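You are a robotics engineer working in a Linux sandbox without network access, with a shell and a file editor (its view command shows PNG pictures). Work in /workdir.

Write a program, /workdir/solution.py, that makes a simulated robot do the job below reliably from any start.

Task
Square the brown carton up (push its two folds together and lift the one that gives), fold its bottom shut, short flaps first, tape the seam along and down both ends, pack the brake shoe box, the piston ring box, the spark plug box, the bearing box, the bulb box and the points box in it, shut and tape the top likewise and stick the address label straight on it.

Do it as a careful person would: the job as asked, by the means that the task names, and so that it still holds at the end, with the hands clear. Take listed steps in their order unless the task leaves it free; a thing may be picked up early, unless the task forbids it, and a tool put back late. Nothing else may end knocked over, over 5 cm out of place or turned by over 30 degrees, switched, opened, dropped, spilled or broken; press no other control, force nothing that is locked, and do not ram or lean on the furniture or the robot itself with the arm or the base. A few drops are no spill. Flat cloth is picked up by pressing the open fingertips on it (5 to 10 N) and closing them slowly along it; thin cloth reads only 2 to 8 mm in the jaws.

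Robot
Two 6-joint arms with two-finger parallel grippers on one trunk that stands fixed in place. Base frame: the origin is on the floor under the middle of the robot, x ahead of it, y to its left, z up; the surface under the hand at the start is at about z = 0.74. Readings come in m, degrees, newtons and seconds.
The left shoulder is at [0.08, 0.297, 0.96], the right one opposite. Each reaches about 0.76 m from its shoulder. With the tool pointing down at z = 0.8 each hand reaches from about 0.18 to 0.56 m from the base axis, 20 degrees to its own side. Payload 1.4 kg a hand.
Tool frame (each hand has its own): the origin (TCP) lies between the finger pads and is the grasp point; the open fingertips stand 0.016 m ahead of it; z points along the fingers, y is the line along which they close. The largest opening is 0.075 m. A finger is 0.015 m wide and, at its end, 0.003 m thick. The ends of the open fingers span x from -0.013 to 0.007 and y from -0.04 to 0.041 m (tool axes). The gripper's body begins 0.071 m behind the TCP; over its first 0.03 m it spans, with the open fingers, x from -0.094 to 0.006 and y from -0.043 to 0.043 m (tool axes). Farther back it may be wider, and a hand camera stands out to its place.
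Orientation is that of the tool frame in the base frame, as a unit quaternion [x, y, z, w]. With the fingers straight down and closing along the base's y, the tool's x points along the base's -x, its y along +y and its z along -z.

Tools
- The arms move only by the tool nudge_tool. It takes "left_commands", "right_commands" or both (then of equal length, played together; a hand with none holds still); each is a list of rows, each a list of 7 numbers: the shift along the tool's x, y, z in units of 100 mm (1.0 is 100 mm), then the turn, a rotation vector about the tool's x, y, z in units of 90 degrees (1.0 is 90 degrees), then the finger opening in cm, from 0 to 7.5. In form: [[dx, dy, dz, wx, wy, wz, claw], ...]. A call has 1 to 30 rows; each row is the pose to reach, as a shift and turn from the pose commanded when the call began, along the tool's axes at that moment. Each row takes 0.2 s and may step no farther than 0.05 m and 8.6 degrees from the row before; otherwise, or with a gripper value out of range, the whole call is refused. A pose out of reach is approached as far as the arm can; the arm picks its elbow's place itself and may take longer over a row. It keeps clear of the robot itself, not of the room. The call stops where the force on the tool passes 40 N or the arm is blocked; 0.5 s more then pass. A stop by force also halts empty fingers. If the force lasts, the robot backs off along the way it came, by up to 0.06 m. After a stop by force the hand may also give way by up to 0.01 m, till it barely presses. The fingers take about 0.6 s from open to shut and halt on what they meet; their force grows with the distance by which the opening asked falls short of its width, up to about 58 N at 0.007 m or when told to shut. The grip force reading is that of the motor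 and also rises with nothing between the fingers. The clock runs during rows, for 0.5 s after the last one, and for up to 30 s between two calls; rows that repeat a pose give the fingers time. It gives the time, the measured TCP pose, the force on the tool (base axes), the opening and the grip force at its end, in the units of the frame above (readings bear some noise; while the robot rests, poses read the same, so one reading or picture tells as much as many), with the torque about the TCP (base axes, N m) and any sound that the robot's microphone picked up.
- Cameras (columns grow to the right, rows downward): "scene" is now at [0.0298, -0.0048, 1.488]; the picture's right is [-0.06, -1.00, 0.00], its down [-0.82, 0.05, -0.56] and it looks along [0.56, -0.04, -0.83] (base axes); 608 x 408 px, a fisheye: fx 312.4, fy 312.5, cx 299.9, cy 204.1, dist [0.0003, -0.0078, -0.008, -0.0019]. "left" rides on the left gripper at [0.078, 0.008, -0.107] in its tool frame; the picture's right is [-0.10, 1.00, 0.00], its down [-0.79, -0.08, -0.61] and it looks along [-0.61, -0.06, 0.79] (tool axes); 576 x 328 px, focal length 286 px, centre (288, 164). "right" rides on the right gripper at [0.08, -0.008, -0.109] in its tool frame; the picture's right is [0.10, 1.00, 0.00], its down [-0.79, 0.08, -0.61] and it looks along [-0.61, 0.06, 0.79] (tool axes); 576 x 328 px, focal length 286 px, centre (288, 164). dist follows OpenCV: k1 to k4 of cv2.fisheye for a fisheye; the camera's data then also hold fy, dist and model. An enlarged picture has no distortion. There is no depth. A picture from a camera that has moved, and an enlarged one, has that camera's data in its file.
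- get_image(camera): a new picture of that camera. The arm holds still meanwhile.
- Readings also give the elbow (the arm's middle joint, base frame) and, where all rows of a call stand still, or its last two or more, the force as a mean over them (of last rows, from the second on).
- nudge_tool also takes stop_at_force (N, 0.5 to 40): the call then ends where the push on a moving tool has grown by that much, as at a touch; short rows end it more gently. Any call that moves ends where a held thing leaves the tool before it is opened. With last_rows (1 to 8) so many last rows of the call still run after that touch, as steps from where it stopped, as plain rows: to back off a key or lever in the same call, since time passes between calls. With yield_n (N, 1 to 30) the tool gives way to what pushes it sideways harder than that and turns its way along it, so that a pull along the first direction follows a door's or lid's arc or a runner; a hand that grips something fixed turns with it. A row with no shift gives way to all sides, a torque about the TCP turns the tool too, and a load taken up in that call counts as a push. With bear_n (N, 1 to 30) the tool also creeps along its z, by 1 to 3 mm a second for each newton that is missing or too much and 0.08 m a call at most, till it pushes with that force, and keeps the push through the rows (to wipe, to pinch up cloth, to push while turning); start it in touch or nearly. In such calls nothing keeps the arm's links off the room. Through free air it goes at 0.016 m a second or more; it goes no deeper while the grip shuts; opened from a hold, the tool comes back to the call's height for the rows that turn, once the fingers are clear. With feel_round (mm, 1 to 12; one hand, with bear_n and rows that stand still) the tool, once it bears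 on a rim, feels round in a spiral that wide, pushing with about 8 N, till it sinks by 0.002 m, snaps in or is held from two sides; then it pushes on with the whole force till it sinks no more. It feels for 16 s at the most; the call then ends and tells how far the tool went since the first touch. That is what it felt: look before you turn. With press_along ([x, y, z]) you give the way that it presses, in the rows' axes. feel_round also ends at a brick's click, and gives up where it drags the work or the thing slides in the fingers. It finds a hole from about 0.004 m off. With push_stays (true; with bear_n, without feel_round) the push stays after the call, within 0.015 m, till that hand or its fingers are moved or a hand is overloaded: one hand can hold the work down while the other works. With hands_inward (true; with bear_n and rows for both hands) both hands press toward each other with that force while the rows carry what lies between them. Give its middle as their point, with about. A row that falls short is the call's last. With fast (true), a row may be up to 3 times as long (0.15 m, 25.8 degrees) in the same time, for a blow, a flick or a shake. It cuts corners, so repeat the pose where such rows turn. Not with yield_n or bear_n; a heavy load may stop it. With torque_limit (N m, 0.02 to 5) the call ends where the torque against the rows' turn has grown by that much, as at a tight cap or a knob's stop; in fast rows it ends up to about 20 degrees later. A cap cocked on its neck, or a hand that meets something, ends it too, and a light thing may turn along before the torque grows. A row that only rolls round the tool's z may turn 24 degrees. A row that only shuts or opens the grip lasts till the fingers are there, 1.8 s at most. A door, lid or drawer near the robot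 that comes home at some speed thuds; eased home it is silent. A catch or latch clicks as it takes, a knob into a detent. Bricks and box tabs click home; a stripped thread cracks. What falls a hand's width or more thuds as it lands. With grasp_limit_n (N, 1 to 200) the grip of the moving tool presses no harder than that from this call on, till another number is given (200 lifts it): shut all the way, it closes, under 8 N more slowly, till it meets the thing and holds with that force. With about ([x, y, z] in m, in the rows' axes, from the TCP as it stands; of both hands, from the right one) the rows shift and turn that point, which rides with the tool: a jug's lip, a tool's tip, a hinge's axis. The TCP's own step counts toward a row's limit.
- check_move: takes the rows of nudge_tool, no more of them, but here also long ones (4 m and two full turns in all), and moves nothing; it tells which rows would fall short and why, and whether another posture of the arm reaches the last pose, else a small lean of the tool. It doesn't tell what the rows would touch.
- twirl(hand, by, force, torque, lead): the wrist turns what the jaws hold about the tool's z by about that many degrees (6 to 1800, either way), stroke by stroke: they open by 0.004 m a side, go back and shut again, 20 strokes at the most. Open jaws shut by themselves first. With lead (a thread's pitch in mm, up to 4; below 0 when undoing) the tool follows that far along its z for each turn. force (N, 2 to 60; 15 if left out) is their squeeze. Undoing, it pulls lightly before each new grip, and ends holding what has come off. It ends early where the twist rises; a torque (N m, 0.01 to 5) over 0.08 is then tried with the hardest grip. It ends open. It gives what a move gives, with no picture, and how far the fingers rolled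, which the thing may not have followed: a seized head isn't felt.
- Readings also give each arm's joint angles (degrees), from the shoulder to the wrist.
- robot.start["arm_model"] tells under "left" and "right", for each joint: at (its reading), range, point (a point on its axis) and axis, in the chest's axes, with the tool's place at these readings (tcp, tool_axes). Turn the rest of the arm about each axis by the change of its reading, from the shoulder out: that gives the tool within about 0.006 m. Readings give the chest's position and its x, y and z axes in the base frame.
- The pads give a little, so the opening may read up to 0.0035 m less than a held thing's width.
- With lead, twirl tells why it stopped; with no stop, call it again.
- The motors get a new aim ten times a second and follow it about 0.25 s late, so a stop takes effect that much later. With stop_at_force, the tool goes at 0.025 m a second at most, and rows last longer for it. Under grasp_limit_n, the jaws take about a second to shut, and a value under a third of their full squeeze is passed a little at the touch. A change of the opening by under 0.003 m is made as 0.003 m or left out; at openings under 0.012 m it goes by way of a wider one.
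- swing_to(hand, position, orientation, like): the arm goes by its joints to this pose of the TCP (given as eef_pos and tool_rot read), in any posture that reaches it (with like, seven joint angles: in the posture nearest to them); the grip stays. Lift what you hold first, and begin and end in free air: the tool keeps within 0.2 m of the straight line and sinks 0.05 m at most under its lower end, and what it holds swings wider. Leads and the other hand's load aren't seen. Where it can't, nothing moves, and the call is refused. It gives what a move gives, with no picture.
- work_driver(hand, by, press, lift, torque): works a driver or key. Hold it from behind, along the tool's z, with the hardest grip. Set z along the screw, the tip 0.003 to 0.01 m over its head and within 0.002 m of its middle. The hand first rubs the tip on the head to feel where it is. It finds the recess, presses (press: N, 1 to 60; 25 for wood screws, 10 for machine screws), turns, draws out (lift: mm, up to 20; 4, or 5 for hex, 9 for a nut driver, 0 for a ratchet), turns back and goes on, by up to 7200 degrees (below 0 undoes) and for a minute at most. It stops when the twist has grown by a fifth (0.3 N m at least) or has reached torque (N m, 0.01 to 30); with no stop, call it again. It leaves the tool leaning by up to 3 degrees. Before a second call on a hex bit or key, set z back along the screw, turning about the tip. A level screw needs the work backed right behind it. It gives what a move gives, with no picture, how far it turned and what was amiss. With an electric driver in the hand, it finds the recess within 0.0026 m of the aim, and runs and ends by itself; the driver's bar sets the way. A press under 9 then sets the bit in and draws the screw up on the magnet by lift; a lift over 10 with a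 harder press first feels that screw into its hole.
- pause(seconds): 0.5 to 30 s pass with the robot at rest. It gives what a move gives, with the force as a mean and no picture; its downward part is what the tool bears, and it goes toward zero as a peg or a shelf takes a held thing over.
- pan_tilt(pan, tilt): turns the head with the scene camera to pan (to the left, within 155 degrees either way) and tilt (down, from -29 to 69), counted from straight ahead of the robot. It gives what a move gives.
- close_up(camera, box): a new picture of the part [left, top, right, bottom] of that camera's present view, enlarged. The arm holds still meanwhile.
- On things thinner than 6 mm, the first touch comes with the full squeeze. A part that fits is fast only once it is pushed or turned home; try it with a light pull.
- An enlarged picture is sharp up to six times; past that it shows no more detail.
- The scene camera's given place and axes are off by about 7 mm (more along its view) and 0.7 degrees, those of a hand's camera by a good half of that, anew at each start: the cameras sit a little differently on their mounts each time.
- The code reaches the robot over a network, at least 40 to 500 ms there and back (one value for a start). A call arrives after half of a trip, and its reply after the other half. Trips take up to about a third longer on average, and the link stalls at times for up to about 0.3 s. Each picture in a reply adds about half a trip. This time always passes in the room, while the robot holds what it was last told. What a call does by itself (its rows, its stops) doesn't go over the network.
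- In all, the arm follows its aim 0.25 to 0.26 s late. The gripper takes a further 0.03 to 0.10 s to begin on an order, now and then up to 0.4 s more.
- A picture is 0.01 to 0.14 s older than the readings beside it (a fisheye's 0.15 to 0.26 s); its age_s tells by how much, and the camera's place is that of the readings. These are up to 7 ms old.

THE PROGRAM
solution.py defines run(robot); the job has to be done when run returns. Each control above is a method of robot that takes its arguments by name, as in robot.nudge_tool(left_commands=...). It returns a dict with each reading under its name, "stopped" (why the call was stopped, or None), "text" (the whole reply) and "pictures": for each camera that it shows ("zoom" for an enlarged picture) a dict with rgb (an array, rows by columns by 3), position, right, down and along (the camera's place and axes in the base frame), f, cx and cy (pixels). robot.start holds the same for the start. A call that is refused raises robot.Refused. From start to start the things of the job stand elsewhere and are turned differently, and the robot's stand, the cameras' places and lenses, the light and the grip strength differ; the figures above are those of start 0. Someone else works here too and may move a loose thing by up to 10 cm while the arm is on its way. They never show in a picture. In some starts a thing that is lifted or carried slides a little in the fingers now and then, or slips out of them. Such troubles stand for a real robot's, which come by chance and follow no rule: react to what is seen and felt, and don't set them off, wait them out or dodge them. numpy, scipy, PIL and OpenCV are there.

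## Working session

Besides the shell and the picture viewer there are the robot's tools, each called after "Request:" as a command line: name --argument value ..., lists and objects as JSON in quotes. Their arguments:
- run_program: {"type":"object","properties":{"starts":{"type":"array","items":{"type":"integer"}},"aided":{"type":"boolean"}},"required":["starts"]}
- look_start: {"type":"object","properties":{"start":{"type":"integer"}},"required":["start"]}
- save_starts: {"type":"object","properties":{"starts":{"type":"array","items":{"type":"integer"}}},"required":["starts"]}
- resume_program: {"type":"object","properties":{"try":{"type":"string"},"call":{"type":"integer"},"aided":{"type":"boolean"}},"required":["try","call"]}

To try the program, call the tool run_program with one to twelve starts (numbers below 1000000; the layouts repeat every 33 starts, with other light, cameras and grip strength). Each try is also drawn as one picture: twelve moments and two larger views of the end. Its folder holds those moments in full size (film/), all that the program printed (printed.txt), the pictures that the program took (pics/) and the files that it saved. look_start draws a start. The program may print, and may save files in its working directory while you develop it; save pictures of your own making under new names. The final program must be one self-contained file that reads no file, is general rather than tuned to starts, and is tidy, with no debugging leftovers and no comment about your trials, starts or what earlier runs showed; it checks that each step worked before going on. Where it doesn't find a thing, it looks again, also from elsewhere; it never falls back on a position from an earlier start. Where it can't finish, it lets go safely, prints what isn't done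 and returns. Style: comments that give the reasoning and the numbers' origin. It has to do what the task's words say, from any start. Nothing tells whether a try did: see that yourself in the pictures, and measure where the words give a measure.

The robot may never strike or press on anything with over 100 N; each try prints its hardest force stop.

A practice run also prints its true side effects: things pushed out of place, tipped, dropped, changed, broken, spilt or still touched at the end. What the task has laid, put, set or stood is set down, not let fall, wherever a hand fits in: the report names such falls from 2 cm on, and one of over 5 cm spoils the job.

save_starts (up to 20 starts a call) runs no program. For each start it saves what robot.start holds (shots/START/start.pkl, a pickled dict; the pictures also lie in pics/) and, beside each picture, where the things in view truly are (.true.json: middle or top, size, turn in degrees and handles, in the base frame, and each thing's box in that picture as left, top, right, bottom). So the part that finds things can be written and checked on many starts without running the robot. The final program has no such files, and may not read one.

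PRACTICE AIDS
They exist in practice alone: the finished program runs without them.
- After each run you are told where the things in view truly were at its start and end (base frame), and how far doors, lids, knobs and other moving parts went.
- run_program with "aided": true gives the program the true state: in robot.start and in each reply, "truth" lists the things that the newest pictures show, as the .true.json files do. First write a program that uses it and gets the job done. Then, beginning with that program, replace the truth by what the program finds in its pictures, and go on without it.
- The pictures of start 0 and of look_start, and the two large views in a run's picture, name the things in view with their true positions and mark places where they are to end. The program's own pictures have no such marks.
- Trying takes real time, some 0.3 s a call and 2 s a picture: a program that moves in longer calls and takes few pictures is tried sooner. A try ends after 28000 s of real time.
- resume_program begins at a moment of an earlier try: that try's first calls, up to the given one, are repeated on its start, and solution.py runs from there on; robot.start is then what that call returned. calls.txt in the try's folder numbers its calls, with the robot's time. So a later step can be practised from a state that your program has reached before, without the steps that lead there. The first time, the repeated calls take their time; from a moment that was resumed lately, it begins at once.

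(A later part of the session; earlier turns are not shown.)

```bash
cd /workdir; cat src/b_arm.py
```

```text
# ------------------------------------------------------------------------------------------- arms

# Joint ranges and link lengths are those of robot.start["arm_model"], less 2 degrees at each stop.
# The elbow (third joint) is straight at 13.8 degrees; bent to 24, it costs only 2 mm of reach.
JOINT_LOW = vec(-146, -86, 24, -86, 4, -116)
JOINT_HIGH = vec(171, 116, 173, 86, 176, 116)
UPPER_ARM, FOREARM, FOREARM_KINK, WRIST_LINK = 0.264, 0.25224, 13.761, 0.074
TIP_AHEAD = 0.016  # the fingertips stand this far ahead of the TCP
TIP_TO_WRIST = vec(-0.044, 0, -0.1823)  # in tool axes
STIFFNESS = vec(80, 80, 80, 10, 10, 10)  # N m per radian: how the joints give under a steady push
WIDE, FULL_GRIP = 0.075, 200  # the largest opening; the grasp limit that stands for none
TOOL_DOWN = vec(0, 25, 105, 50, 90, 0)  # a posture in the middle of the work
STAND = Block(np.zeros(3), np.eye(3), vec(0.182, 0.45, 0.862))  # check_move keeps the hands out
FINGER_SPHERES, LINK_SPHERES = 42, 14  # of an arm's spheres, the first so many and the last
ARMS_APART = 0.06  # the robot stops a hand that comes within about 0.03 of the other arm's links


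def slack(q):
    """Degrees left to the nearest joint stop; negative if a posture can't be taken."""
    return np.minimum(q - JOINT_LOW, JOINT_HIGH - q).min(-1)


@lru_cache
def hand_spheres(opening, camera_side):
    """The gripper in tool axes about the fingertips: wedge fingers, body, wrist, camera stalk."""
    spheres = []
    for z, back, thick in ((0, -0.006, 0.003), (-0.012, -0.015, 0.004), (-0.024, -0.025, 0.006),
                           (-0.036, -0.035, 0.01), (-0.049, -0.048, 0.014), (-0.061, -0.07, 0.019),
                           (-0.072, -0.094, 0.023)):
        spheres += [(x, side * (opening / 2 + thick), z, 0)
                    for x in np.linspace(back, 0.006, 3) for side in (-1, 1)]
    for x, side in product((-0.094, -0.044, 0.006), (-1, 0, 1)):
        spheres += [(x, side * max(0.043, opening / 2 + 0.026), -0.082, 0),
                    (x, side * 0.043, -0.111, 0)]
    spheres += [(-0.044, 0, z, 0.03) for z in (-0.096, -0.126, -0.151)]
    spheres += [(0.086, 0.008 * camera_side, -0.138, 0.0135),
                (0.05, 0, -0.14, 0.007), (0.02, 0, -0.14, 0.007)]
    return np.array(spheres)


@dataclass
class Goal:
    """Where the fingertips are wanted, the opening (None keeps it), and the force to exert."""

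    tip: np.ndarray
    axes: np.ndarray
    jaws: float = None
    push: np.ndarray = field(default_factory=lambda: np.zeros(3))

    def moved(self, by, **changes):
        return replace(self, tip=self.tip + by, **changes)


@dataclass
class Load:
    """What a hand holds, in tool axes about the fingertips."""

    name: str
    thing: object
    source: object = None  # the thing as it lay before, in the base frame
    width: float = 0.0  # between the jaws
    weight: float = 0.0
    contact: np.ndarray = field(default_factory=lambda: np.zeros(3))  # where a push acts


class Arm:
    """Kinematics and state of one arm. Poses are those of the point between the fingertips."""

    def __init__(self, name):
        self.name = name
        self.side = 1 if name == "left" else -1
        self.base = vec(0.06, 0.3 * self.side, 0.96)
        self.flange = np.array([[1, 0, 0], [0, 0, -self.side], [0, self.side, 0]], float)
        self.trim = np.zeros(3)  # added to every aim, against friction and sag
        self.offsets, self.shift = np.zeros(6), np.zeros(3)  # true minus read: joints, base
        self.load = None
        self.tip = self.axes = self.joints = self.opening = None  # readings
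        self.aim = self.sent = None  # the goal last asked for, and the pose sent for it

    def calibrate(self, offsets, shift):
        """Take joint offsets into account. The readings are nearly right with the tool pointing
        down, so the base is shifted to make up for the offsets there, and then by shift more."""
        self.offsets, self.shift = offsets, np.zeros(3)
        self.shift = shift + self.chain(TOOL_DOWN, raw=True)[0] - self.chain(TOOL_DOWN)[0]

    def read(self, reply):
        axes = Rotation.from_quat(reply[self.name + "_tool_rot"]).as_matrix()
        tip = reply[self.name + "_eef_pos"] + axes[:, 2] * TIP_AHEAD
        self.joints = self.inverse(tip + self.shift, axes) + self.offsets
        self.tip, self.axes = self.chain(self.joints)[:2]
        self.opening = reply[self.name + "_opening"]

    def resync(self):
        """After a stop of either arm the robot takes the measured pose for the commanded one."""
        jaws = self.aim.jaws if self.aim else self.opening
        self.aim = Goal(self.tip, self.axes, jaws)
        self.sent = Goal(*self.chain(self.joints, raw=True)[:2], jaws)
        self.trim = np.zeros(3)

    def with_jaws(self, goal):
        return replace(goal, jaws=self.aim.jaws) if goal.jaws is None else goal

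    def chain(self, q, raw=False):
        """For joint readings (one set or a stack): tip, tool axes, joint points and joint axes.
        With raw, as the robot itself reckons them."""
        base = self.base if raw else self.base + self.shift
        q = np.moveaxis(q if raw else q + self.offsets, -1, 0)
        swivel = rot(Z, -self.side * q[0])
        up, across = swivel[..., 2], swivel[..., 1]
        upper, fore, link = (swivel @ rot(Y, a) for a in
                             (q[1], q[1] + q[2] - FOREARM_KINK, q[1] + q[2] + q[3]))
        shoulder = base + 0.02 * swivel[..., 0]
        elbow = shoulder + UPPER_ARM * upper[..., 2]
        cuff = elbow + FOREARM * fore[..., 2]
        wrist = cuff + WRIST_LINK * link[..., 2]
        axes = link @ rot(X, -self.side * q[4]) @ self.flange @ rot(Z, -self.side * q[5])
        points = [base + 0 * wrist, shoulder, elbow, cuff, wrist, wrist]
        hinges = [-self.side * up, across, across, across, -self.side * link[..., 0],
                  -self.side * axes[..., 2]]
        return wrist - axes @ TIP_TO_WRIST, axes, np.stack(points, -2), np.stack(hinges, -2)

    def inverse(self, tip, axes):
        """Joint readings for a pose or a stack. Out of reach, the elbow comes out below its range."""
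        reach = tip + axes @ TIP_TO_WRIST - self.base - self.shift
        swivel = bearing(reach)
        local = rot(Z, -swivel) @ axes
        pitch = np.degrees(np.arctan2(local[..., 0, 2], local[..., 2, 2]))
        out = norm(reach[..., :2]) - 0.02 - WRIST_LINK * sin(pitch)
        up = reach[..., 2] - WRIST_LINK * cos(pitch)
        bend = (out**2 + up**2 - UPPER_ARM**2 - FOREARM**2) / (2 * UPPER_ARM * FOREARM)
        elbow = np.degrees(np.arccos(np.clip(bend, -1, 1)))
        lift = np.degrees(np.arctan2(out, up)
                          - np.arctan2(FOREARM * sin(elbow), UPPER_ARM + FOREARM * cos(elbow)))
        elbow = elbow + FOREARM_KINK - 170 * np.maximum(0, bend - 1)
        wrist = np.degrees(np.arccos(np.clip(-self.side * local[..., 1, 2], -1, 1)))
        roll = bearing((rot(Y, -pitch) @ local)[..., 0, :])
        return np.stack([-self.side * swivel, lift, elbow, wrap(pitch - lift - elbow), wrist,
                         self.side * roll], -1) - self.offsets

    def solve(self, tip, axes):
        """Joint angles within range. If need be the tool leans, so that the tip stays on target."""
        q = self.inverse(tip, axes)
        start = np.clip(q, JOINT_LOW, JOINT_HIGH)
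        if np.array_equal(q, start):
            return q

        def miss(joints):
            there, held, _, _ = self.chain(joints)
            return np.r_[(there - tip) * 1e4, turn_between(axes, held)]  # 1 mm counts as 10 degrees

        return least_squares(miss, start, bounds=(JOINT_LOW - 1e-6, JOINT_HIGH + 1e-6), xtol=1e-4).x

    def command(self, goal):
        """The pose to send, so that the soft joints end up at the goal and exert its push."""
        q = self.solve(goal.tip + self.trim, goal.axes)
        tip, axes, points, hinges = self.chain(q)
        forces = [(tip, goal.push)]
        if self.load:
            forces = [(tip + axes @ self.load.contact, goal.push),
                      (tip + axes @ self.load.thing.centre, Z * self.load.weight)]
        torque = sum((hinges * np.cross(at - points, force)).sum(1) for at, force in forces)
        q = np.clip(q + np.degrees(torque / STIFFNESS), JOINT_LOW, JOINT_HIGH)
        return Goal(*self.chain(q, raw=True)[:2], goal.jaws)

    def spheres(self, q, opening=None):
        """The hand, its load and the links, for one or more postures."""
        tip, axes, points, hinges = self.chain(q)
        hand = hand_spheres(self.aim.jaws if opening is None else opening, self.side)
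        if self.load:
            hand = np.vstack([hand, self.load.thing.points()])
        _, shoulder, elbow, cuff, wrist, _ = np.moveaxis(points, -2, 0)
        bend = elbow + 0.06 * np.cross(unit(cuff - elbow), hinges[..., 2, :])  # the forearm's kink
        links = [wrist, wrist + hinges[..., 4, :] * self.side * 0.05, cuff, elbow]
        links += [lerp(a, b, t) for a, b in ((cuff, bend), (elbow, shoulder))
                  for t in (0.2, 0.4, 0.6, 0.8, 1)]
        centres = np.concatenate([tip[..., None, :] + hand[:, :3] @ np.swapaxes(axes, -1, -2),
                                  np.stack(links, -2)], -2)
        radii = np.r_[hand[:, 3], 0.035, 0.035, [0.046] * 7, [0.05] * 5]
        return np.concatenate([centres, centres[..., :1] * 0 + radii[:, None]], -1)

    def contact(self, pose=None):
        """The working point (the fingertips, or that of a held tool) in a pose or as read."""
        pose = pose or self
        return pose.tip + pose.axes @ self.load.contact if self.load else pose.tip

    def holding(self, place):
        """The goal that brings what is held to a place."""
        axes = place.axes @ self.load.thing.axes.T
        return Goal(place.centre - axes @ self.load.thing.centre, axes, 0)

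    def holds(self):
        """The pads give, so the opening reads up to 3.5 mm less than the width."""
        return -0.007 < self.opening - self.load.width < 0.004

    def correct(self, along=np.eye(3), gain=0.7):
        """Trim away the present position error along those directions in which nothing touches."""
        error = self.contact(self.aim) - self.contact()
        for direction in along:
            self.trim = self.trim + gain * direction * np.clip(error @ direction, -0.012, 0.012)
        self.trim = np.clip(self.trim, -0.02, 0.02)
        return max(abs(error @ direction) for direction in along)


class Rig:
    """Both arms: straight moves in contact, and planned moves through free air."""

    def __init__(self, robot):
        self.robot = robot
        self.left, self.right = self.arms = Arm("left"), Arm("right")
        self.heard = []
        self.adrift = False
        self.random = np.random.default_rng(0)
        self.read(robot.start)
        for arm in self.arms:
            arm.resync()

    def read(self, reply):
        if "left_eef_pos" in reply:
            for arm in self.arms:
                arm.read(reply)
        for line in reply["text"].splitlines():
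            if line.startswith("heard:"):
                self.heard += line[6:].replace(",", " ").split()
        return reply

    def pause(self, seconds):
        self.read(self.robot.pause(seconds=seconds))

    def anchor(self, arm):
        """Rows are relative, and a stop leaves their origin some mm in doubt. This move is not."""
        pose = arm.sent
        self.read(self.robot.swing_to(
            hand=arm.name, position=(pose.tip - TIP_AHEAD * pose.axes[:, 2]).tolist(),
            orientation=Rotation.from_matrix(pose.axes).as_quat().tolist()))

    def send(self, poses, **options):
        """Play lists of poses {arm: [Goal]} together, split into the rows and calls allowed."""
        rows = {arm: [arm.sent] for arm in poses}
        for k in range(len(next(iter(poses.values())))):
            legs = {arm: (rows[arm][-1], poses[arm][k]) for arm in poses}
            count = max(steps(*leg, 0.035, 7.5) for leg in legs.values())
            for arm, leg in legs.items():
                rows[arm] += [blend(*leg, (i + 1) / count) for i in range(count)]
        for first in range(1, len(next(iter(rows.values()))), 30):
            commands = {arm.name + "_commands": [row(arm.sent, p) for p in path[first:first + 30]]
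                        for arm, path in rows.items()}
            reply = self.read(self.robot.nudge_tool(**commands, **options))
            for arm, path in rows.items():
                arm.sent = path[first:first + 30][-1]
            if reply["stopped"] or "out of reach" in reply["text"]:
                for arm in self.arms:
                    arm.resync()
                self.adrift = True
                raise Trouble(reply["stopped"] or "a pose was out of reach")

    def move(self, paths, step=0.02, turn=6, hold=0, **options):
        """Straight lines through {arm: goal or list of goals}; step and turn are per 0.2 s row."""
        paths = {arm: path if isinstance(path, list) else [path] for arm, path in paths.items()}
        poses = {arm: [] for arm in paths}
        for goals in zip(*paths.values()):
            goals = [arm.with_jaws(goal) for arm, goal in zip(paths, goals)]
            count = max(steps(arm.aim, goal, step, turn) for arm, goal in zip(paths, goals))
            for arm, goal in zip(paths, goals):
                poses[arm] += [arm.command(blend(arm.aim, goal, (i + 1) / count))
                               for i in range(count)]
                arm.aim = goal
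        self.send({arm: path + path[-1:] * hold for arm, path in poses.items()}, **options)

    def settle(self, *arms, within=0.0015):
        """Trim the arms onto their aims; they have to be in free air."""
        for _ in range(4):
            if max(arm.correct() for arm in arms) < within:
                break
            self.move({arm: arm.aim for arm in arms}, hold=1)

    def grip(self, arms, force):
        """A row lasts until the fingers are there only if it changes nothing else."""
        self.move({arm: [arm.aim, replace(arm.aim, jaws=0)] for arm in arms}, hold=3,
                  grasp_limit_n=force)

    def release(self, arms, opening):
        self.move({arm: replace(arm.aim, jaws=opening) for arm in arms}, hold=4,
                  grasp_limit_n=FULL_GRIP)

    def other(self, arm):
        return self.right if arm is self.left else self.left

    def clearance(self, arm, q, things, opening=None):
        return self.gaps(arm, q, things, opening).min(0)

    def gaps(self, arm, q, things, opening):
        """The arm's distances to the table, each of the things, its stand and the other arm."""
        body = arm.spheres(q, opening)
        hand = body[..., :-LINK_SPHERES, :]
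        gaps = [body[..., 2] - body[..., 3] - TABLE] + [thing.gap(body) for thing in things]
        gaps.append(STAND.gap(hand[..., :len(hand_spheres(0, arm.side)), :]))
        gaps.append(norm(hand[..., :2]) - hand[..., 3] - 0.09)  # the head's mast
        gaps.append(norm(hand[..., :2] - arm.base[:2]) - hand[..., 3] - 0.075)  # own shoulder
        gaps.append(apart(body, self.other(arm).spheres(self.other(arm).joints)[::2]))
        return np.array([gap.min(-1) for gap in gaps])

    def route(self, arm, start, end, things, opening):
        """Postures from start to end that keep 2 cm off everything and 6 cm off the other arm, or
        less near the two ends."""
        ends = np.array([start, end])
        tips, gaps = arm.chain(ends)[0], self.gaps(arm, ends, things, opening)
        margins = np.r_[[0.02] * (len(gaps) - 1), ARMS_APART][:, None]

        def free(*corners):
            q = np.vstack([np.linspace(a, b, int(abs(b - a).max() / 2.5) + 2)
                           for a, b in zip(corners, corners[1:])])
            needed = (gaps[:, None] - 0.003 + 0.2 * cdist(arm.chain(q)[0], tips)).min(-1)
            return (self.gaps(arm, q, things, opening) >= np.minimum(needed, margins)).all()

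        if free(start, end):
            return [start, end]
        # Grow a random tree from either end, each node kept as the path that leads to it.
        trees = [[[start]], [[end]]]
        for k in range(2000):
            own, other = trees[k % 2], trees[1 - k % 2]
            path = own[self.random.integers(len(own))]
            q = np.clip(path[-1] + self.random.normal(0, 1, 6) * vec(9, 9, 9, 12, 12, 15),
                        JOINT_LOW, JOINT_HIGH)
            if free(path[-1], q):
                own.append(path + [q])
                nearest = min(other, key=lambda p: norm(p[-1] - q))
                if free(q, nearest[-1]):
                    return tightened((own[-1] + nearest[::-1])[::-1 if k % 2 else 1], free)
        raise Trouble(f"no free way for the {arm.name} arm")

    def way(self, arm, goal, things):
        """One posture a row on the way to a goal, no part of the hand faster than 0.14 m/s."""
        start, end = arm.solve(arm.aim.tip, arm.aim.axes), arm.solve(goal.tip, goal.axes)
        route = self.route(arm, start, end, things, max(goal.jaws, arm.aim.jaws))
        postures = []
        for a, b in zip(route, route[1:]):
            swept = norm(np.diff(arm.spheres(np.linspace(a, b, 5))[..., :3], axis=0)).sum(0).max()
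            count = int(max(swept / 0.028, abs(b - a).max() / 7)) + 1
            postures += list(np.linspace(a, b, count + 1)[1:])
        return postures

    def travel(self, goals, things):
        """Go to {arm: goal} through free air; both at once unless they would come near each other."""
        goals = {arm: arm.with_jaws(goal) for arm, goal in goals.items()}
        ways = {arm: self.way(arm, goal, things) for arm, goal in goals.items()}
        count = max(map(len, ways.values())) + 1
        ways = {arm: way + way[-1:] * (count - len(way)) for arm, way in ways.items()}
        if len(ways) == 2:
            bodies = zip(*(arm.spheres(np.array(way)) for arm, way in ways.items()))
            gaps = [apart(a, b).min() for a, b in bodies]
            if min(gaps) < min(ARMS_APART, gaps[0], gaps[-1]) - 0.003:
                for arm, goal in goals.items():
                    self.travel({arm: goal}, things)
                return
        for arm, goal in goals.items():
            arm.aim, arm.trim = goal, np.zeros(3)
        self.send({arm: [arm.command(Goal(*arm.chain(q)[:2], arm.aim.jaws)) for q in way]
                   for arm, way in ways.items()})


def tightened(path, free):
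    """A path with its needless corners left out, and the others drawn in, joint by joint."""
    for share in (1, 0.5, 0.25):
        for k in range(len(path) - 2, 0, -1):
            before, after = path[k - 1], path[k + 1]
            if free(before, after):
                del path[k]
                continue
            for joint in np.eye(6):
                nearer = lerp(path[k], (before + after) / 2, share * joint)
                if free(before, nearer, after):
                    path[k] = nearer
    return path


def apart(spheres, others):
    """Distances between two arms, less 0.012 for the parts that the spheres leave out."""
    distances = cdist(spheres[..., :3].reshape(-1, 3), others[:, :3]) - others[:, 3]
    return distances.min(1).reshape(spheres.shape[:-1]) - spheres[..., 3] - 0.012


def steps(a, b, step, turn):
    """How many rows it takes from one goal to the next; a force builds up by 3 N a row."""
    return int(max(norm(b.tip - a.tip) / step, norm(turn_between(a.axes, b.axes)) / turn,
                   norm(b.push - a.push) / 3) - 1e-6) + 1


def blend(a, b, t):
    return Goal(lerp(a.tip, b.tip, t), a.axes @ turned(turn_between(a.axes, b.axes) * t), b.jaws,
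                lerp(a.push, b.push, t))


def row(origin, pose):
    """A pose as a row of nudge_tool: the TCP's shift in 0.1 m, the turn in 90 degrees, cm."""
    shift = pose.tip - origin.tip - (pose.axes[:, 2] - origin.axes[:, 2]) * TIP_AHEAD
    return [*(shift @ origin.axes * 10).tolist(),
            *(turn_between(origin.axes, pose.axes) / 90).tolist(),
            float(np.clip(pose.jaws, 0, WIDE) * 100)]
```

```bash
cd /workdir; cat src/f_bench.py
```

```text
# ------------------------------------------------------------------------------------------ bench

# High and to the sides, where the arms hide nothing on the table.
REST = {"left": vec(-15, 0, 80, 45, 90, 0), "right": vec(0, 0, 80, 45, 90, 0)}
# Whatever lies about on the table unnoticed stays below this layer.
CLUTTER = Block(vec(0.6, 0, TABLE), np.eye(3), vec(0.42, 1, 0.035))


class Bench:
    """The robot at the table, and what it knows of the things on it."""

    def __init__(self, robot):
        self.rig = Rig(robot)
        self.left, self.right = self.arms = self.rig.arms
        self.eyes = Eyes(self.rig)
        self.fixtures = [wall_at(-0.385)]  # until the wall is seen: just beyond the right shoulder
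        self.items = {}  # the gun and the boxes by name, while they lie on the table
        self.carton = self.label = self.feeder = None
        self.spot = self.gun_home = None

    def loose(self, *without):
        return [thing for thing in (self.carton, self.feeder, *self.items.values())
                if thing and not any(thing is other for other in without)]

    def things(self, *without):
        return self.fixtures + [block for thing in self.loose(*without) for block in thing.blocks()]

    def boxes(self):
        return [name for name in BOXES if name in self.items]

    def go(self, goals):
        self.rig.travel(goals, self.things() + [CLUTTER])

    def rest(self, *arms):
        self.go({arm: Goal(*arm.chain(REST[arm.name])[:2]) for arm in arms or self.arms})

    def ease(self, arm, tips, axes, things, opening):
        """How easy poses are to take: 1 with 8 degrees left in each joint and 6 mm of room."""
        q = arm.inverse(tips, axes)
        ease = slack(q) / 8
        if (ok := ease > 0).any():
            ease[ok] = np.minimum(ease[ok], self.rig.clearance(arm, q[ok], things, opening) / 0.006)
        return ease

    def ease_from_above(self, arm, tips, axes, things, opening):
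        return np.minimum(*(self.ease(arm, tips + up * Z, axes, things, opening) for up in (0, 0.06)))

    def see_carton(self, *guesses):
        others = [part for thing in self.items.values() for part in thing.parts()]
        self.carton = self.eyes.seek("the carton", self.eyes.carton, guesses or [self.carton], others)
        return self.carton

    def glance(self, name):
        """The gun or a box near where it was, or None."""
        thing = self.items.get(name)
        if name == GUN:
            return self.eyes.gun(thing.origin)
        return thing and self.eyes.box(name, thing, self.loose(thing))

    def see(self, name):
        def find():
            others = self.loose(self.items.get(name))
            return self.glance(name) or name != GUN and self.eyes.boxes([name], others).get(name)

        self.items[name] = self.eyes.seek("the " + name, find)
        return self.items[name]

    def approach(self, goals):
        """Bring the hands next to the carton, and make sure that it is still there."""
        before = self.carton
        self.go(goals)
        self.rig.settle(*goals)
        if shifted(before, self.see_carton()):
            raise Trouble("the carton has moved")
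        self.carton = before  # the view without the arms in it was the better one

    def descend(self, arm, name, goal):
        """Bring a hand down to the gun or a box, having made sure that it is still there."""
        rig, before = self.rig, self.items[name]
        period = 360 if name == GUN else 90
        self.go({arm: goal.moved(0.07 * Z)})
        seen = self.glance(name)
        if not seen or shifted(before, seen, 0.009, 10, period):  # or else the hand hides it
            self.rest(arm)
            if shifted(before, self.see(name), 0.004, 5, period):
                raise Trouble(f"the {name} has moved")
            self.go({arm: goal.moved(0.07 * Z)})
        # If the hand does not get down, a finger stands on the thing; so it tries to either side.
        for aside in (0, 0.007, -0.007, 0.013, -0.013):
            there = goal.moved(aside * goal.axes[:, 1])
            rig.move({arm: there.moved(0.04 * Z)}, step=0.015)
            rig.settle(arm)
            for _ in range(3):
                rig.move({arm: there}, step=0.008, hold=1)
                if arm.correct() < 0.002:
                    break
            if arm.tip[2] < there.tip[2] + 0.006:
                return
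            arm.trim = np.zeros(3)
            rig.move({arm: there.moved(0.04 * Z)}, step=0.015)
        raise Trouble(f"the hand does not get down to the {name}")

    def lift(self, arm, load, force):
        """Shut the jaws on a thing and lift it."""
        jaws = arm.aim.jaws
        self.rig.grip([arm], force)
        arm.load = load
        if not arm.holds():
            self.let_go(arm, jaws)
            raise Trouble(f"the {load.name} is not in the hand")
        del self.items[load.name]
        self.rig.move({arm: arm.aim.moved(0.075 * Z)}, step=0.012)
        self.check_hold(arm)

    def lost(self, arm):
        """Whether the gun or box has left the hand. The search for it starts where it lay."""
        if arm.load and arm.load.source and not arm.holds():
            self.items[arm.load.name], arm.load = arm.load.source, None
            return True
        return False

    def check_hold(self, arm):
        name = arm.load.name
        if self.lost(arm):
            raise Trouble(f"the {name} has slipped out of the hand")

    def let_go(self, arm, opening):
        self.rig.release([arm], opening)
        arm.load = None

    def put_down(self, arm, place):
        rig, load, goal = self.rig, arm.load, arm.holding(place)
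        self.go({arm: goal.moved(0.07 * Z)})
        self.check_hold(arm)
        rig.move({arm: goal.moved(0.025 * Z)}, step=0.015)
        rig.settle(arm)
        rig.move({arm: goal.moved(0.002 * Z)}, step=0.006, hold=1)
        arm.load = replace(load, weight=0)  # the hand sinks until the table bears the thing
        rig.move({arm: goal.moved(-0.002 * Z)}, hold=1)
        self.let_go(arm, min(WIDE, load.width + 0.026))
        self.items[load.name] = place
        rig.move({arm: arm.aim.moved(0.08 * Z)})

    def back_off(self):
        """Stop pushing, draw the hands away, put back what they hold, and go to rest."""
        rig = self.rig
        for arm in self.arms:
            arm.trim = np.zeros(3)
        with suppress(Trouble):
            rig.move({arm: Goal(arm.tip, arm.axes) for arm in self.arms}, hold=2)
        for arm in self.arms:
            self.lost(arm)
            if not arm.load and arm.opening > arm.aim.jaws + 0.002:  # it has hold of the carton
                self.let_go(arm, arm.opening + 0.025)
        for arm, _ in product(self.arms, range(6)):
            if rig.clearance(arm, arm.joints, self.things()) < 0.015:
                with suppress(Trouble):
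                    rig.move({arm: arm.aim.moved(0.02 * (Z - arm.axes[:, 2]))}, step=0.01)
        for arm in self.arms:
            if not arm.load:
                with suppress(Trouble):  # it may get through once the other one is out of its way
                    self.rest(arm)
        for arm in self.arms:
            if arm.load and arm.load.source:
                self.put_down(arm, arm.load.source)
        self.rest()
        if rig.adrift:
            for arm in self.arms:
                rig.anchor(arm)
        rig.adrift = False

    def attempt(self, action, *args, tries=4):
        """Do action(bench, *args); after trouble, back off and begin it anew."""
        troubled = False
        for left in reversed(range(tries)):
            try:
                if troubled:
                    self.back_off()
                return action(self, *args)
            except (Trouble, self.rig.robot.Refused) as trouble:
                if not left:
                    raise Trouble(trouble) from trouble
                print(f"{trouble}; trying again")
                troubled = True


def survey(bench):
    """Find everything. Where to look first follows from the table's near edge and its right end."""
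    eyes = bench.eyes
    eyes.seek("the carton", eyes.balance)
    eyes.seek("the instruction card", eyes.room)
    corner = vec(eyes.edge, eyes.wall, 0)
    bench.see_carton(bench.carton or Tube(corner + vec(0.15, 0.58, 0), 0, 0))
    bench.label = eyes.seek("the label", eyes.label, corner + vec(0.33, 0.1, 0), LABEL_HEIGHT, 0.5)
    bench.feeder = feeder_of(bench.label)
    bench.items = eyes.boxes(BOXES, [bench.carton])
    bench.items[GUN] = eyes.seek("the tape gun", eyes.gun, corner + vec(0.22, 0.22, Gun.HEIGHT))
    for name in BOXES.keys() - bench.items.keys():
        bench.see(name)
    bench.fixtures = [wall_at(eyes.wall), eyes.card, *eyes.clutter(bench.loose())]
    # Both arms work best at x = 0.41 straight ahead; the carton has to stay on the table as it
    # is turned there, and clear of the gun.
    bench.spot = vec(np.clip(0.41, eyes.edge + 0.105, eyes.edge + 0.19),
                     max(0.03, beside_gun(bench) + 0.16), 0)


def beside_gun(bench):
    return max(block.corners()[:, 1].max() for block in bench.items[GUN].blocks())


def touch_table(bench, arm, axes):
    """Set the shut fingertips on a free part of the table; False if there is none in reach."""
    tips = grid(np.arange(max(bench.eyes.edge + 0.03, 0.3), 0.66, 0.02),
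                np.arange(-0.42, 0.43, 0.02), [TABLE + 0.04]).T
    # Judged 4 cm higher, things and all, so that the table itself does not count. Until now the
    # hand's place is in doubt by 1.5 cm.
    things = [Block(thing.centre + 0.04 * Z, thing.axes, thing.half + 0.008) for thing in bench.things()]
    ease = np.minimum(bench.ease(arm, tips, axes, things, 0) / 4,
                      slack(arm.inverse(tips - 0.06 * Z, axes)) / 15)
    best = np.argmax(np.minimum(ease, 1) - 0.5 * norm(tips[:, :2] - (0.42, 0.1 * arm.side)))
    if ease[best] < 0.7:
        return False
    bench.go({arm: Goal(tips[best] + 0.02 * Z, axes, 0)})
    # The last 26 mm are left to a push, of 5 to 10 N. Aimed straight down instead, fingertips that
    # stick to the table would wedge with up to 40 N.
    low = Goal(tips[best] - 0.032 * Z, axes, 0)
    give = arm.command(low).tip[2] - arm.command(replace(low, push=-Z)).tip[2]
    bench.rig.move({arm: low.moved(0.012 * Z)}, step=0.012)
    bench.rig.move({arm: [replace(low, push=-force * Z) for force in
                          np.linspace(0, 0.026 / max(give, 0.0025), 6)]}, step=0.005, hold=2)
    return True


def hold_out(bench, arm, near):
    """Hold the shut fingers nearly upright near a place, in plain sight against the bare table or
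    the carton; False if that can't be done."""
    camera = bench.eyes.head["position"]
    x, y, tilt, roll = grid(*[np.arange(-0.09, 0.1, 0.03)] * 2, (0, 12, 24), range(-90, 91, 20))
    tips = near + np.c_[x, y, 0 * x]
    axes = tilted(-110 * arm.side, tilt, roll - 110 * arm.side)
    behind = np.c_[lerp(camera, tips, (camera[2] - TABLE) / (camera[2] - near[2])), 0 * x + 0.05]
    bare = np.min([thing.gap(behind) for thing in bench.things(bench.carton)], 0) > 0
    good = (bare & (behind[:, 0] > bench.eyes.edge + 0.05)
            & (bench.eyes.exposure(arm, arm.inverse(tips, axes)) > 0.04)
            & (bench.ease(arm, tips, axes, bench.things(), 0) > 2.5))
    if good.any():
        best = np.argmax(good - np.hypot(x, y) - 0.003 * tilt - 0.0002 * abs(roll))
        bench.go({arm: Goal(tips[best], axes[best], 0)})
    return good.any()


def calibrate(bench):
    """Bring the head camera and both arms into agreement with each other and with the table.

    Each hand shows its fingertips to the camera in several postures, and touches the table in
    some. Least squares then gives the camera's mounting error and each arm's joint offsets.
    """
    rig, eyes = bench.rig, bench.eyes
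    sights, touches = [], []

    def show(arm):
        if seen := eyes.fingertip(arm):
            sights.append((arm, arm.joints, *seen))

    for arm in bench.arms:
        side = arm.side
        for towards, tilt, roll in ((-20, 10, 0), (-90, 48, -60), (-10, 36, 0)):
            if touch_table(bench, arm, tilted(towards * side, tilt, roll * side)):
                touches.append((arm, arm.joints))
                show(arm)
                rig.move({arm: arm.aim.moved(0.08 * Z)})
        for aside in (0.3, 0.06):
            if hold_out(bench, arm, vec(0.39, aside * side, 0.86)):
                show(arm)
        for along, height, tilt, roll in ((0.1, 0.84, 50, -130), (-0.04, 0.86, 55, -40),
                                          (0.06, 0.98, 55, -100)):
            # On the line from the camera to the carton, the fingers stand out against it.
            behind = bench.carton.at(-0.03, along * side - 0.075, TABLE)
            tip = lerp(behind, eyes.head["position"],
                       (height - TABLE) / (eyes.head["position"][2] - TABLE))
            bench.go({arm: Goal(tip, tilted(-80 * side, tilt, roll * side), 0)})
            show(arm)
        bench.rest(arm)

    def misfit(x):
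        """In standard deviations: 1 mm for a measurement, and for the unknowns what the robot's
        description leads one to expect. Only the first wrist joint is off by whole degrees."""
        eyes.mount = x[:6] * vec(0.005, 0.005, 0.007, 0.45, 0.45, 0.45)
        for arm, p in zip(bench.arms, x[6:].reshape(2, 8)):
            arm.calibrate(np.r_[p[:5] * vec(0.4, 0.4, 0.4, 3, 1), 0], p[5:] * 0.002)
        errors = []
        for arm, q, view, pixel in sights:
            view.remount(eyes.mount)
            tip = arm.chain(q)[0]
            errors += list((view.project(tip) - pixel) / view.scale(tip))
        for arm, q in touches:
            tip, axes, _, _ = arm.chain(q)
            errors.append(tip[2] + (FINGERS @ axes[2]).min() - TABLE)
        return np.r_[np.array(errors) / 0.001, x]

    if min(sum(sight[0] is arm for sight in sights) for arm in bench.arms) < 3:
        raise Trouble("the fingertips were not seen often enough")
    misfit(least_squares(misfit, np.zeros(22), loss="soft_l1", f_scale=2).x)


def get_ready(bench):
    bench.rest()
    survey(bench)
    calibrate(bench)
    survey(bench)
```

```bash
cd /workdir; ls runs | tail -12; grep -n "=====\|PRINT\|heard" runs/112_start47/log.txt | head -20 | cut -c1-150; cat dev/m
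```

```text
108_start36
109_start37
110_start37
111_start37
112_start33
112_start36
112_start37
112_start41
112_start42
112_start47
112_start48
112_start52
1:  0    0.0 ===== 0 looking over the table real 0
47: 70  104.8 ===== 1 making room real 91
144:165  290.9 ===== 2 squaring the carton real 228
255:279  543.8 PRINT the carton is not square; trying again
257:283  549.0 ===== 2 squaring the carton real 414
283:310  615.5 ===== 3 standing it on its top real 467
303:330  657.4 ===== 4 folding the short bottom flaps real 500
326:355  697.8 ===== 5 folding the long bottom flaps real 529
365:402  805.5 ===== 6 taping the bottom real 604
412:451  899.2    !  heard: rip
416:454  902.6    !  heard: rip
427:464  915.3    !  heard: rip
430:466  918.6    !  heard: rip
432:467  920.4    !  heard: rip
434:468  922.2    !  heard: rip
436:469  923.9    !  heard: rip
441:474  938.0    !  heard: rip
443:475  940.3    !  heard: rip
445:476  942.6    !  heard: rip
449:479  949.1    !  heard: rip
#!/bin/sh
# m RUN FROM TO: very compact log
/workdir/dev/l "$@" | grep -v TRUE | sed -E 's/ +/ /g; s/^ ?([0-9]+) [0-9.]+ /\1 /; s/0\.([0-9]{2,3})/.\1/g; s/ o7[45]\.[0-9]//g; s/ r[0-2] / /g' | cut -c1-${C:-130}
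```

```bash
cd /workdir; C=140 dev/m 112_start47 165 310 | grep -v "close_up\|get_image" | head -110
```

```text
165 bearing box [.444 .546 .751] y104 err [5. 9. 0.] -0
165 ===== 2 squaring the carton real 228
166 carton Tube [.383 .078 12. 4.5] T[.383 .077 .742] y13 t0 
166 > drag_flat
168 l [.375 .116 0.8] e[0 0 1] r [.424 -.109 .801] e[1 -1 2] 
169 l [.374 .116 .799] e[-1 -1 0] r [.423 -.108 .799] e[0 0 0] 
170 carton Tube [.383 .078 12. 4.] T[.383 .077 .742] y13 t0 
171 l [.429 .211 .752] e[-6 -12 3] F4 r [.434 -.022 .756] e[-1 -15 7] F4 
172 l [.433 .23 .798] e[-2 7 -11] r [.431 .003 .794] e[-4 10 -15] 
174 carton Tube [.431 .176 1. 4.] T[.429 .174 .742] y2 t0 
174 > lift_fold
176 l [.429 0.3 .789] e[0 0 2] r [.435 -.06 .812] e[0 -1 1] 
177 l [.428 0.3 .788] e[-1 1 1] r [.434 -.059 .811] e[-1 0 0] 
178 carton Tube [.431 .177 1. 3.5] T[.429 .174 .742] y2 t0 
179 l [.428 .299 .744] e[-1 0 7] r [.438 -.057 .765] e[3 2 4] 
179 > start_fold
180 l [.428 0.3 .744] e[-1 -6 7] r [.439 -.057 .751] e[3 3 13] 
181 l [.429 .298 .744] e[0 2 7] r [.432 -.055 .753] e[-4 0 -8] 
182 l [.429 .293 .744] e[0 8 7] F3 r [.433 -.039 .761] e[-2 5 -1] F3 
183 l [.428 .285 .745] e[-1 -1 8] F13 r [.436 -.04 .761] e[0 6 0] F13 
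184 l [.429 .283 .745] e[-1 -3 8] F10 r [.433 -.033 .833] e[-2 -19 -15] r4 F10 
185 l [.43 .285 .744] e[0 -3 7] F3 r [.435 -.047 .764] e[-1 1 3] F3 
186 l [.424 .284 .783] e[-6 -1 -11] r [.43 -.046 0.8] e[-5 1 -13] 
188 carton Tube [.432 .173 0. 3.5] T[.431 .171 .742] y1 t0 
188 > lift_fold
190 l [.434 .298 .789] e[1 2 2] r [.434 -.062 .814] e[1 1 3] 
191 l [.431 .296 .786] e[-1 0 -1] r [.433 -.062 .811] e[0 1 0] 
192 carton Tube [.434 .173 0. 2.5] T[.431 .171 .742] y1 t0 
193 l [.431 .296 .744] e[-1 0 7] r [.433 -.062 .763] e[1 1 2] 
193 > start_fold
194 l [.431 .297 .744] e[-1 -5 7] r [.434 -.062 .75] e[2 1 13] 
195 l [.432 .295 .744] e[-1 3 7] r [.43 -.062 .753] e[-3 -3 -10] 
196 l [.433 .287 .745] e[1 6 8] F3 r [.432 -.045 .761] e[-1 4 -2] F3 
197 l [.433 .289 .744] e[0 -3 7] r [.426 -.057 .755] e[-6 3 -8] 
198 l [.434 .286 .744] e[1 5 7] F3 r [.429 -.046 .761] e[-4 3 -1] F3 
199 l [.432 .28 .746] e[0 -2 9] F15 r [.429 -.043 .762] e[-3 6 0] F15 
200 l [.432 .279 .745] e[-1 -3 8] F10 r [.428 -.037 .832] e[-5 -19 -17] r4 F10 
201 l [.433 .28 .744] e[1 -4 7] F3 r [.43 -.052 .765] e[-2 0 2] F3 
202 l [.427 .277 .785] e[-6 -3 -10] r [.425 -.055 0.8] e[-6 -3 -15] 
204 carton Tube [.437 .166 -.75 4.] T[.435 .164 .742] y0 t0 
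204 > drag_flat
206 l [.437 .206 .799] e[-1 0 0] r [.436 -.024 .799] e[1 0 0] 
207 carton Tube [.437 .166 -.75 3.] T[.435 .164 .742] y0 t0 
208 l [.436 .215 .752] e[1 -8 3] F4 r [.437 -.017 .756] e[2 -10 7] F4 
209 l [.426 .225 .801] e[-9 2 -8] r [.428 0. .796] e[-7 7 -13] 
211 carton Tube [.437 .179 0.5 4.] T[.434 .176 .742] y1 t0 
211 > lift_fold
213 l [.436 .303 .789] e[0 1 2] r [.44 -.057 .814] e[1 0 3] 
214 l [.436 .303 .788] e[0 1 1] r [.439 -.058 .811] e[0 -1 0] 
215 carton Tube [.436 .178 .25 4.] T[.434 .176 .742] y1 t0 
216 l [.438 .302 .744] e[2 0 7] r [.442 -.057 .762] e[3 1 1] 
216 > start_fold
217 l [.438 .304 .744] e[2 -4 7] r [.442 -.056 .75] e[3 1 13] 
218 l [.439 .301 .744] e[3 3 7] r [.436 -.054 .752] e[-3 -1 -7] 
219 l [.439 .297 .744] e[3 9 7] F3 r [.439 -.035 .76] e[0 6 1] F3 
220 l [.438 .293 .745] e[2 5 8] F15 r [.439 -.031 .761] e[1 12 2] F15 
221 l [.438 .288 .745] e[2 0 8] F10 r [.436 -.015 .834] e[-3 -4 -12] F10 
222 l [.468 .258 .746] e[34 46 9] r9 F2 r [.418 -.031 .84] e[-14 -92 -31] r20 F7 
223 l [.467 .263 .783] e[-1 5 -13] r3 r [.414 -.041 .878] e[-4 -11 -12] r4 
225 carton Tube [.461 .157 -6.5 9.5] T[.457 .155 .742] y-6 t0
225 > drag_flat
227 l [.466 .197 .799] e[1 1 0] r [.441 -.033 0.8] e[1 -1 1] 
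228 carton Tube [.461 .157 -6.5 8.5] T[.457 .155 .742] y-6 t0
229 l [.447 .21 .753] e[12 -13 4] r4 F4 r [.448 -.018 .756] e[13 -12 7] r3 F4 
230 l [.415 .229 .797] e[-20 6 -12] r [.417 .005 .792] e[-18 12 -17] 
232 carton Tube [.44 .187 -6. 4.5] T[.437 .186 .742] y-5 t0
232 > lift_fold
234 l [.453 .311 .788] e[0 1 1] r [.415 -.047 .809] e[0 0 -2] 
235 l [.453 .311 .788] e[0 1 1] r [.415 -.047 .809] e[0 0 -2] 
236 l [.452 .31 .787] e[-1 0 0] r [.415 -.048 .809] e[0 0 -1] 
237 carton Tube [.44 .187 -6. 4.5] T[.437 .186 .742] y-5 t0
238 l [.454 .31 .744] e[1 0 7] r [.418 -.047 .768] e[2 0 7] 
238 > start_fold
239 l [.454 .311 .744] e[0 -4 7] r [.418 -.047 .751] e[2 0 13] 
240 l [.455 .309 .744] e[2 3 7] r [.411 -.049 .753] e[-5 -6 -9] 
241 l [.455 .299 .744] e[3 4 7] F3 r [.415 -.03 .763] e[-2 3 1] F3 
242 l [.455 .302 .744] e[2 -4 7] r [.411 -.04 .758] e[-5 4 -4] 
243 l [.455 .299 .744] e[3 4 7] F3 r [.416 -.03 .765] e[-1 3 3] F3 
244 l [.455 .302 .744] e[2 -4 7] r [.411 -.039 .757] e[-5 4 -4] 
245 l [.454 .298 .745] e[3 3 8] F3 r [.416 -.029 .763] e[-1 3 2] F3 
246 l [.455 .301 .744] e[2 -5 7] r [.41 -.039 .757] e[-6 5 -5] 
247 l [.455 .298 .744] e[3 3 7] F3 r [.416 -.029 .763] e[-1 3 1] F3 
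248 l [.455 .301 .744] e[2 -5 7] r [.411 -.04 .756] e[-5 4 -6] 
249 l [.454 .298 .744] e[3 3 7] F3 r [.416 -.03 .761] e[-1 2 -1] F3 
250 l [.453 .293 .745] e[1 -3 8] F18 r [.417 -.025 .764] e[0 8 2] F18 
251 l [.452 .292 .745] e[1 -4 8] F10 r [.429 .03 .861] e[9 33 13] r8 F10 
252 l [.453 .297 .744] e[1 -1 7] F3 r [.427 -.019 .782] e[10 17 20] r7 F3 
253 l [.445 .296 .78] e[-8 -1 -14] r [.423 -.021 .822] e[-4 -2 -10] 
255 carton Tube [.443 .196 -5.5 11.] T[.44 .194 .742] y-5 t0
255 > drag_flat
257 l [.448 .237 0.8] e[2 1 1] r [.425 .007 0.8] e[0 0 1] 
258 l [.446 .237 .799] e[-1 1 0] r [.425 .007 0.8] e[0 0 1] 
259 carton Tube [.442 .196 -5.5 10.5] T[.44 .194 .742] y-5 t0
260 l [.448 .235 .753] e[13 12 4] r4 F4 r [.427 .005 .756] e[-8 12 7] F4 
261 l [.419 .21 .797] e[-16 -13 -12] r [.435 -.016 .793] e[0 -9 -16] 
263 carton Tube [.436 .185 -1.25 4.5] T[.434 .184 .742] y0 t0 
263 > lift_fold
265 l [.439 .308 .789] e[1 0 2] r [.432 -.05 .813] e[2 0 2] 
266 l [.439 .309 .789] e[1 0 2] r [.43 -.05 .81] e[-1 0 -1] 
267 l [.439 .31 .788] e[1 1 1] r [.429 -.051 .809] e[-1 -1 -2] 
268 l [.438 .309 .786] e[0 1 -1] r [.429 -.051 .809] e[-2 0 -2] 
269 carton Tube [.436 .185 -1.75 2.5] T[.434 .184 .742] y0 t0 
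270 l [.435 .308 .744] e[-4 -1 7] r [.431 -.05 .766] e[1 1 5] 
270 > start_fold
271 l [.435 .309 .744] e[-3 -6 7] r [.432 -.05 .751] e[1 1 13] 
272 l [.436 .306 .744] e[-3 2 7] r [.425 -.051 .753] e[-5 -3 -11] 
273 l [.437 .301 .744] e[-1 8 7] F3 r [.428 -.031 .763] e[-3 6 0] F3 
274 l [.435 .295 .745] e[-4 0 8] F18 r [.428 -.027 .765] e[-2 10 1] F18 
275 l [.435 .292 .745] e[-4 -2 8] F10 r [.431 .005 .858] e[-1 11 8] F10 
276 l [.471 .259 .746] e[33 47 9] r10 F2 r [.413 -.027 .842] e[-17 -89 -30] r20 F7 
```

```bash
cd /workdir/dev; cat mk.py | head -70; grep -n "squaring_place" -A12 ../src/g_boxes.py | head -30; grep -n "^LONG\|^CARD\|FOLD" ../src/a_base.py ../src/d_things.py | head
```

```text
"""mk.py [last|+n] [run:first ...]: build solution.py with the wrapper; 'final' builds it plain"""
import os,sys,glob,pickle,zlib,base64
src=''.join(open(f).read() for f in sorted(glob.glob('/workdir/src/[a-w]_*.py'))); a=sys.argv[1:]
if a[:1]!=['final']:
    last=a[0] if a else '99'; sts={}
    for x in a[1:]:
        run,first=x.split(':'); first=int(first); d=sorted(glob.glob(f'/workdir/runs/{run}*'))[0]
        ck=pickle.load(open(f'{d}/ck{first:02d}.pkl','rb'))
        t=[float(l.split()[1]) for l in open(d+'/log.txt') if f'===== {first} ' in l][0]
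        sts[t]=(first,first+int(last) if last[0]=='+' else int(last),base64.b64encode(zlib.compress(pickle.dumps(ck))).decode()); print(os.path.basename(d),'resume at call',ck[0])
    if os.environ.get('X'): src+=open(os.environ['X']).read()
    src+=f'\nTRACE={os.environ.get("TRACE","").split()}\nFIRST,LAST,TRIES,STATES=0,{int(last)},{os.environ.get("TR",0)},{sts!r}\n'+open('/workdir/dev/wrap.py').read()
open('/workdir/solution.py','w').write(src); compile(src,'s','exec')
244:def squaring_place(bench):
245-    """Where the flat carton is squared: the right hand needs room between it and the gun."""
246-    return Tube(vec(bench.spot[0] + 0.025, max(0.02, beside_gun(bench) + 0.34), 0), 0, 0)
247-
248-
249-def make_room(bench):
250-    """Clear the boxes from where the carton will be squared and turned, and from behind there."""
251:    x, y = squaring_place(bench).centre[:2]
252-    left = packing_place(bench).centre[1] + 0.11
253-    zone = [lying((0.5, left - 0.4), 0, vec(0.4, 0.4, 0.05)),
254-            lying((x - 0.01, max(y + 0.19, left + 0.04) - 0.4), 0, vec(0.16, 0.4, 0.05)),
255-            lying((x + 0.045, y + 0.15), 0, vec(0.06, 0.1, 0.05))]  # the left hand lies low here
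256-    # Boxes are put down 5 mm clear of the zone, so that one put a little short may stay.
257-    wider = [replace(part, half=part.half + 0.005) for part in zone]
258-    moves = dict.fromkeys(BOXES, 3)  # at worst the carton will push a box aside
259-    while amiss := [name for name in BOXES if moves[name] and intrudes(bench.items[name], zone)]:
260-        name = min(amiss, key=lambda name: norm(bench.items[name].centre - bench.left.base))
261-        moves[name] = moves[name] - 1 if bench.attempt(shift_box, name, wider) else 0
262-
263-
../src/d_things.py:5:LONG, SHORT, WALL, FLAP = 0.1115, 0.0765, 0.101, 0.075
../src/d_things.py:6:CARD = 0.004  # thickness: by so much the short flaps are hinged below the long ones
../src/d_things.py:7:FOLD = 2 * SHORT - CARD  # from crease to crease of a short wall
../src/d_things.py:47:        layers = ((0, TABLE), (-FOLD * cos(self.rise), TABLE + 2 * CARD + FOLD * sin(self.rise)))
```

```bash
cd /workdir; for s in 33 36 41 42 48 52; do n=$(grep "> start_fold" runs/112_start$s/log.txt | head -1 | awk '{print $1}'); [ -n "$n" ] && { echo == $s; C=140 dev/m 112_start$s $n $((n+16)) | grep " F1[0-9]\| F7" | head -3; }; done
```

```text
== 33
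189 l [.431 .232 .743] e[2 -1 6] F13 r [.419 -.094 .761] e[-4 3 2] F13 
190 l [.431 .231 .742] e[2 -2 5] F10 r [.418 -.066 .843] e[-5 0 -2] F10 
191 l [.445 .231 .742] e[8 20 5] r4 F2 r [.417 -.038 .86] e[-13 -100 -11] r20 F7 
== 36
185 l [.433 .123 .747] e[2 -2 10] F13 r [.429 -.204 .759] e[-7 3 0] F13 
186 l [.435 .122 .747] e[4 -3 10] F10 r [.427 -.173 .847] e[-9 2 1] F10 
187 l [.436 .126 .747] e[3 -5 10] F2 r [.439 .007 .894] e[7 25 23] r7 F7 
== 42
162 l [.451 .274 .74] e[-2 -4 3] F13 r [.419 -.049 .763] e[-6 4 1] F13 
163 l [.452 .275 .74] e[-1 -3 3] F10 r [.417 -.039 .835] e[-11 -18 -13] r4 F10 
== 52
170 l [.408 .196 .746] e[3 -2 9] F13 r [.415 -.13 .757] e[-5 3 0] F13 
171 l [.408 .196 .745] e[3 -2 8] F10 r [.417 -.098 .846] e[-2 3 2] F10 
172 l [.407 .201 .745] e[7 -4 8] F2 r [.406 .08 .898] e[4 25 27] r7 F7 
```

```bash
cd /workdir; cat > solution.py <<'E'
def run(robot):
    for c in ("scene","right","left"): robot.get_image(camera=c)
E
sed -n '190,193p' runs/112_start33/calls.txt | cut -c1-100
```

```text
190 346.1 s nudge_tool
191 351.3 s nudge_tool
192 354.1 s nudge_tool
193 359.2 s nudge_tool
```

Request:
resume_program --try "112_start33" --call 191 --aided true

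```text
start 33: the program ran to its end; ended at 353 s after 3 calls; force stops 0; side effects: pk carton is still touched; pk carton right is still touched; pk carton back is still touched; picture: runs/113_start33/film.png
truly, at the start (base frame, m): brown carton middle [0.344, 0.078, 0.742], turned -83.0 degrees; brake shoe box middle [0.569, 0.407, 0.758], turned 79.0 degrees; brown carton inside top [0.299, 0.073, 0.818], turned -83.0 degrees; piston ring box middle [0.601, 0.225, 0.749], turned -52.0 degrees; spark plug box middle [0.479, 0.257, 0.753], turned 71.0 degrees; bearing box middle [0.683, 0.36, 0.751], turned 177.0 degrees; bulb box middle [0.35, 0.361, 0.759], turned -169.0 degrees; points box middle [0.346, 0.254, 0.752], turned 110.0 degrees; address label middle [0.535, -0.438, 0.815], turned -96.0 degrees; brown carton back bottom flap middle [0.273, -0.081, 0.751], turned to 0.0 degrees (shut 90.0, open 0.0); brown carton back wall middle [0.361, -0.071, 0.751], turned to 178.0 degrees (shut 90.0, open 0.0); brown carton front bottom flap middle [0.255, 0.068, 0.742], turned to 0.0 degrees (shut 90.0, open 0.0); brown carton left bottom flap middle [0.255, 0.103, 0.748], turned to 0.0 degrees (shut 90.0, open 0.0); brown carton left wall middle [0.339, 0.113, 0.748], turned to 2.0 degrees (shut 90.0, open 0.0); brown carton back top flap middle [0.449, -0.06, 0.751], turned to 0.0 degrees (shut 90.0, open 0.0); brown carton front top flap middle [0.432, 0.088, 0.742], turned to 0.0 degrees (shut 90.0, open 0.0)
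truly, at the end (base frame, m): brown carton middle [0.434, 0.122, 0.742], turned -92.0 degrees; brake shoe box middle [0.538, 0.422, 0.758], turned 16.0 degrees; brown carton inside top [0.389, 0.124, 0.818], turned -92.0 degrees; piston ring box middle [0.48, 0.512, 0.749], turned 30.0 degrees; spark plug box middle [0.393, 0.468, 0.753], turned 31.0 degrees; bearing box middle [0.683, 0.36, 0.751], turned 177.0 degrees; bulb box middle [0.35, 0.361, 0.759], turned -169.0 degrees; points box middle [0.436, 0.408, 0.752], turned -164.0 degrees; brown carton back wall middle [0.431, 0.027, 0.861], turned to 129.8 degrees (shut 90.0, open 0.0); brown carton right wall middle [0.428, -0.037, 0.8], turned to 50.3 degrees (shut 90.0, open 0.0); brown carton left wall middle [0.436, 0.186, 0.803], turned to 50.3 degrees (shut 90.0, open 0.0); brown carton right bottom flap middle [0.344, -0.034, 0.8], turned to -0.0 degrees (shut 90.0, open 0.0); brown carton back bottom flap middle [0.342, 0.03, 0.861], turned to 0.0 degrees (shut 90.0, open 0.0); brown carton left top flap middle [0.521, 0.183, 0.803], turned to 0.0 degrees (shut 90.0, open 0.0); brown carton left bottom flap middle [0.351, 0.189, 0.803], turned to 0.0 degrees (shut 90.0, open 0.0); brown carton right top flap middle [0.513, -0.04, 0.8], turned to -0.0 degrees (shut 90.0, open 0.0)
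truly, parts that move: brown carton back bottom flap turns from 90 (shut) to 0 (open) degrees: 0 at the start, 0 to 0 on the way, 0 at the end; brown carton back wall turns from 90 (shut) to 0 (open) degrees: 178 at the start, 129.7 to 178 on the way, 129.8 at the end; brown carton front bottom flap turns from 90 (shut) to 0 (open) degrees: 0 at the start, 0 to 0 on the way, 0 at the end; brown carton left bottom flap turns from 90 (shut) to 0 (open) degrees: 0 at the start, 0 to 0 on the way, 0 at the end; brown carton left wall turns from 90 (shut) to 0 (open) degrees: 2 at the start, 2 to 50.3 on the way, 50.3 at the end; brown carton back top flap turns from 90 (shut) to 0 (open) degrees: 0 at the start, 0 to 0 on the way, 0 at the end; brown carton front top flap turns from 90 (shut) to 0 (open) degrees: 0 at the start, 0 to 0 on the way, 0 at the end; brown carton left top flap turns from 90 (shut) to 0 (open) degrees: 0 at the start, 0 to 0 on the way, 0 at the end
```

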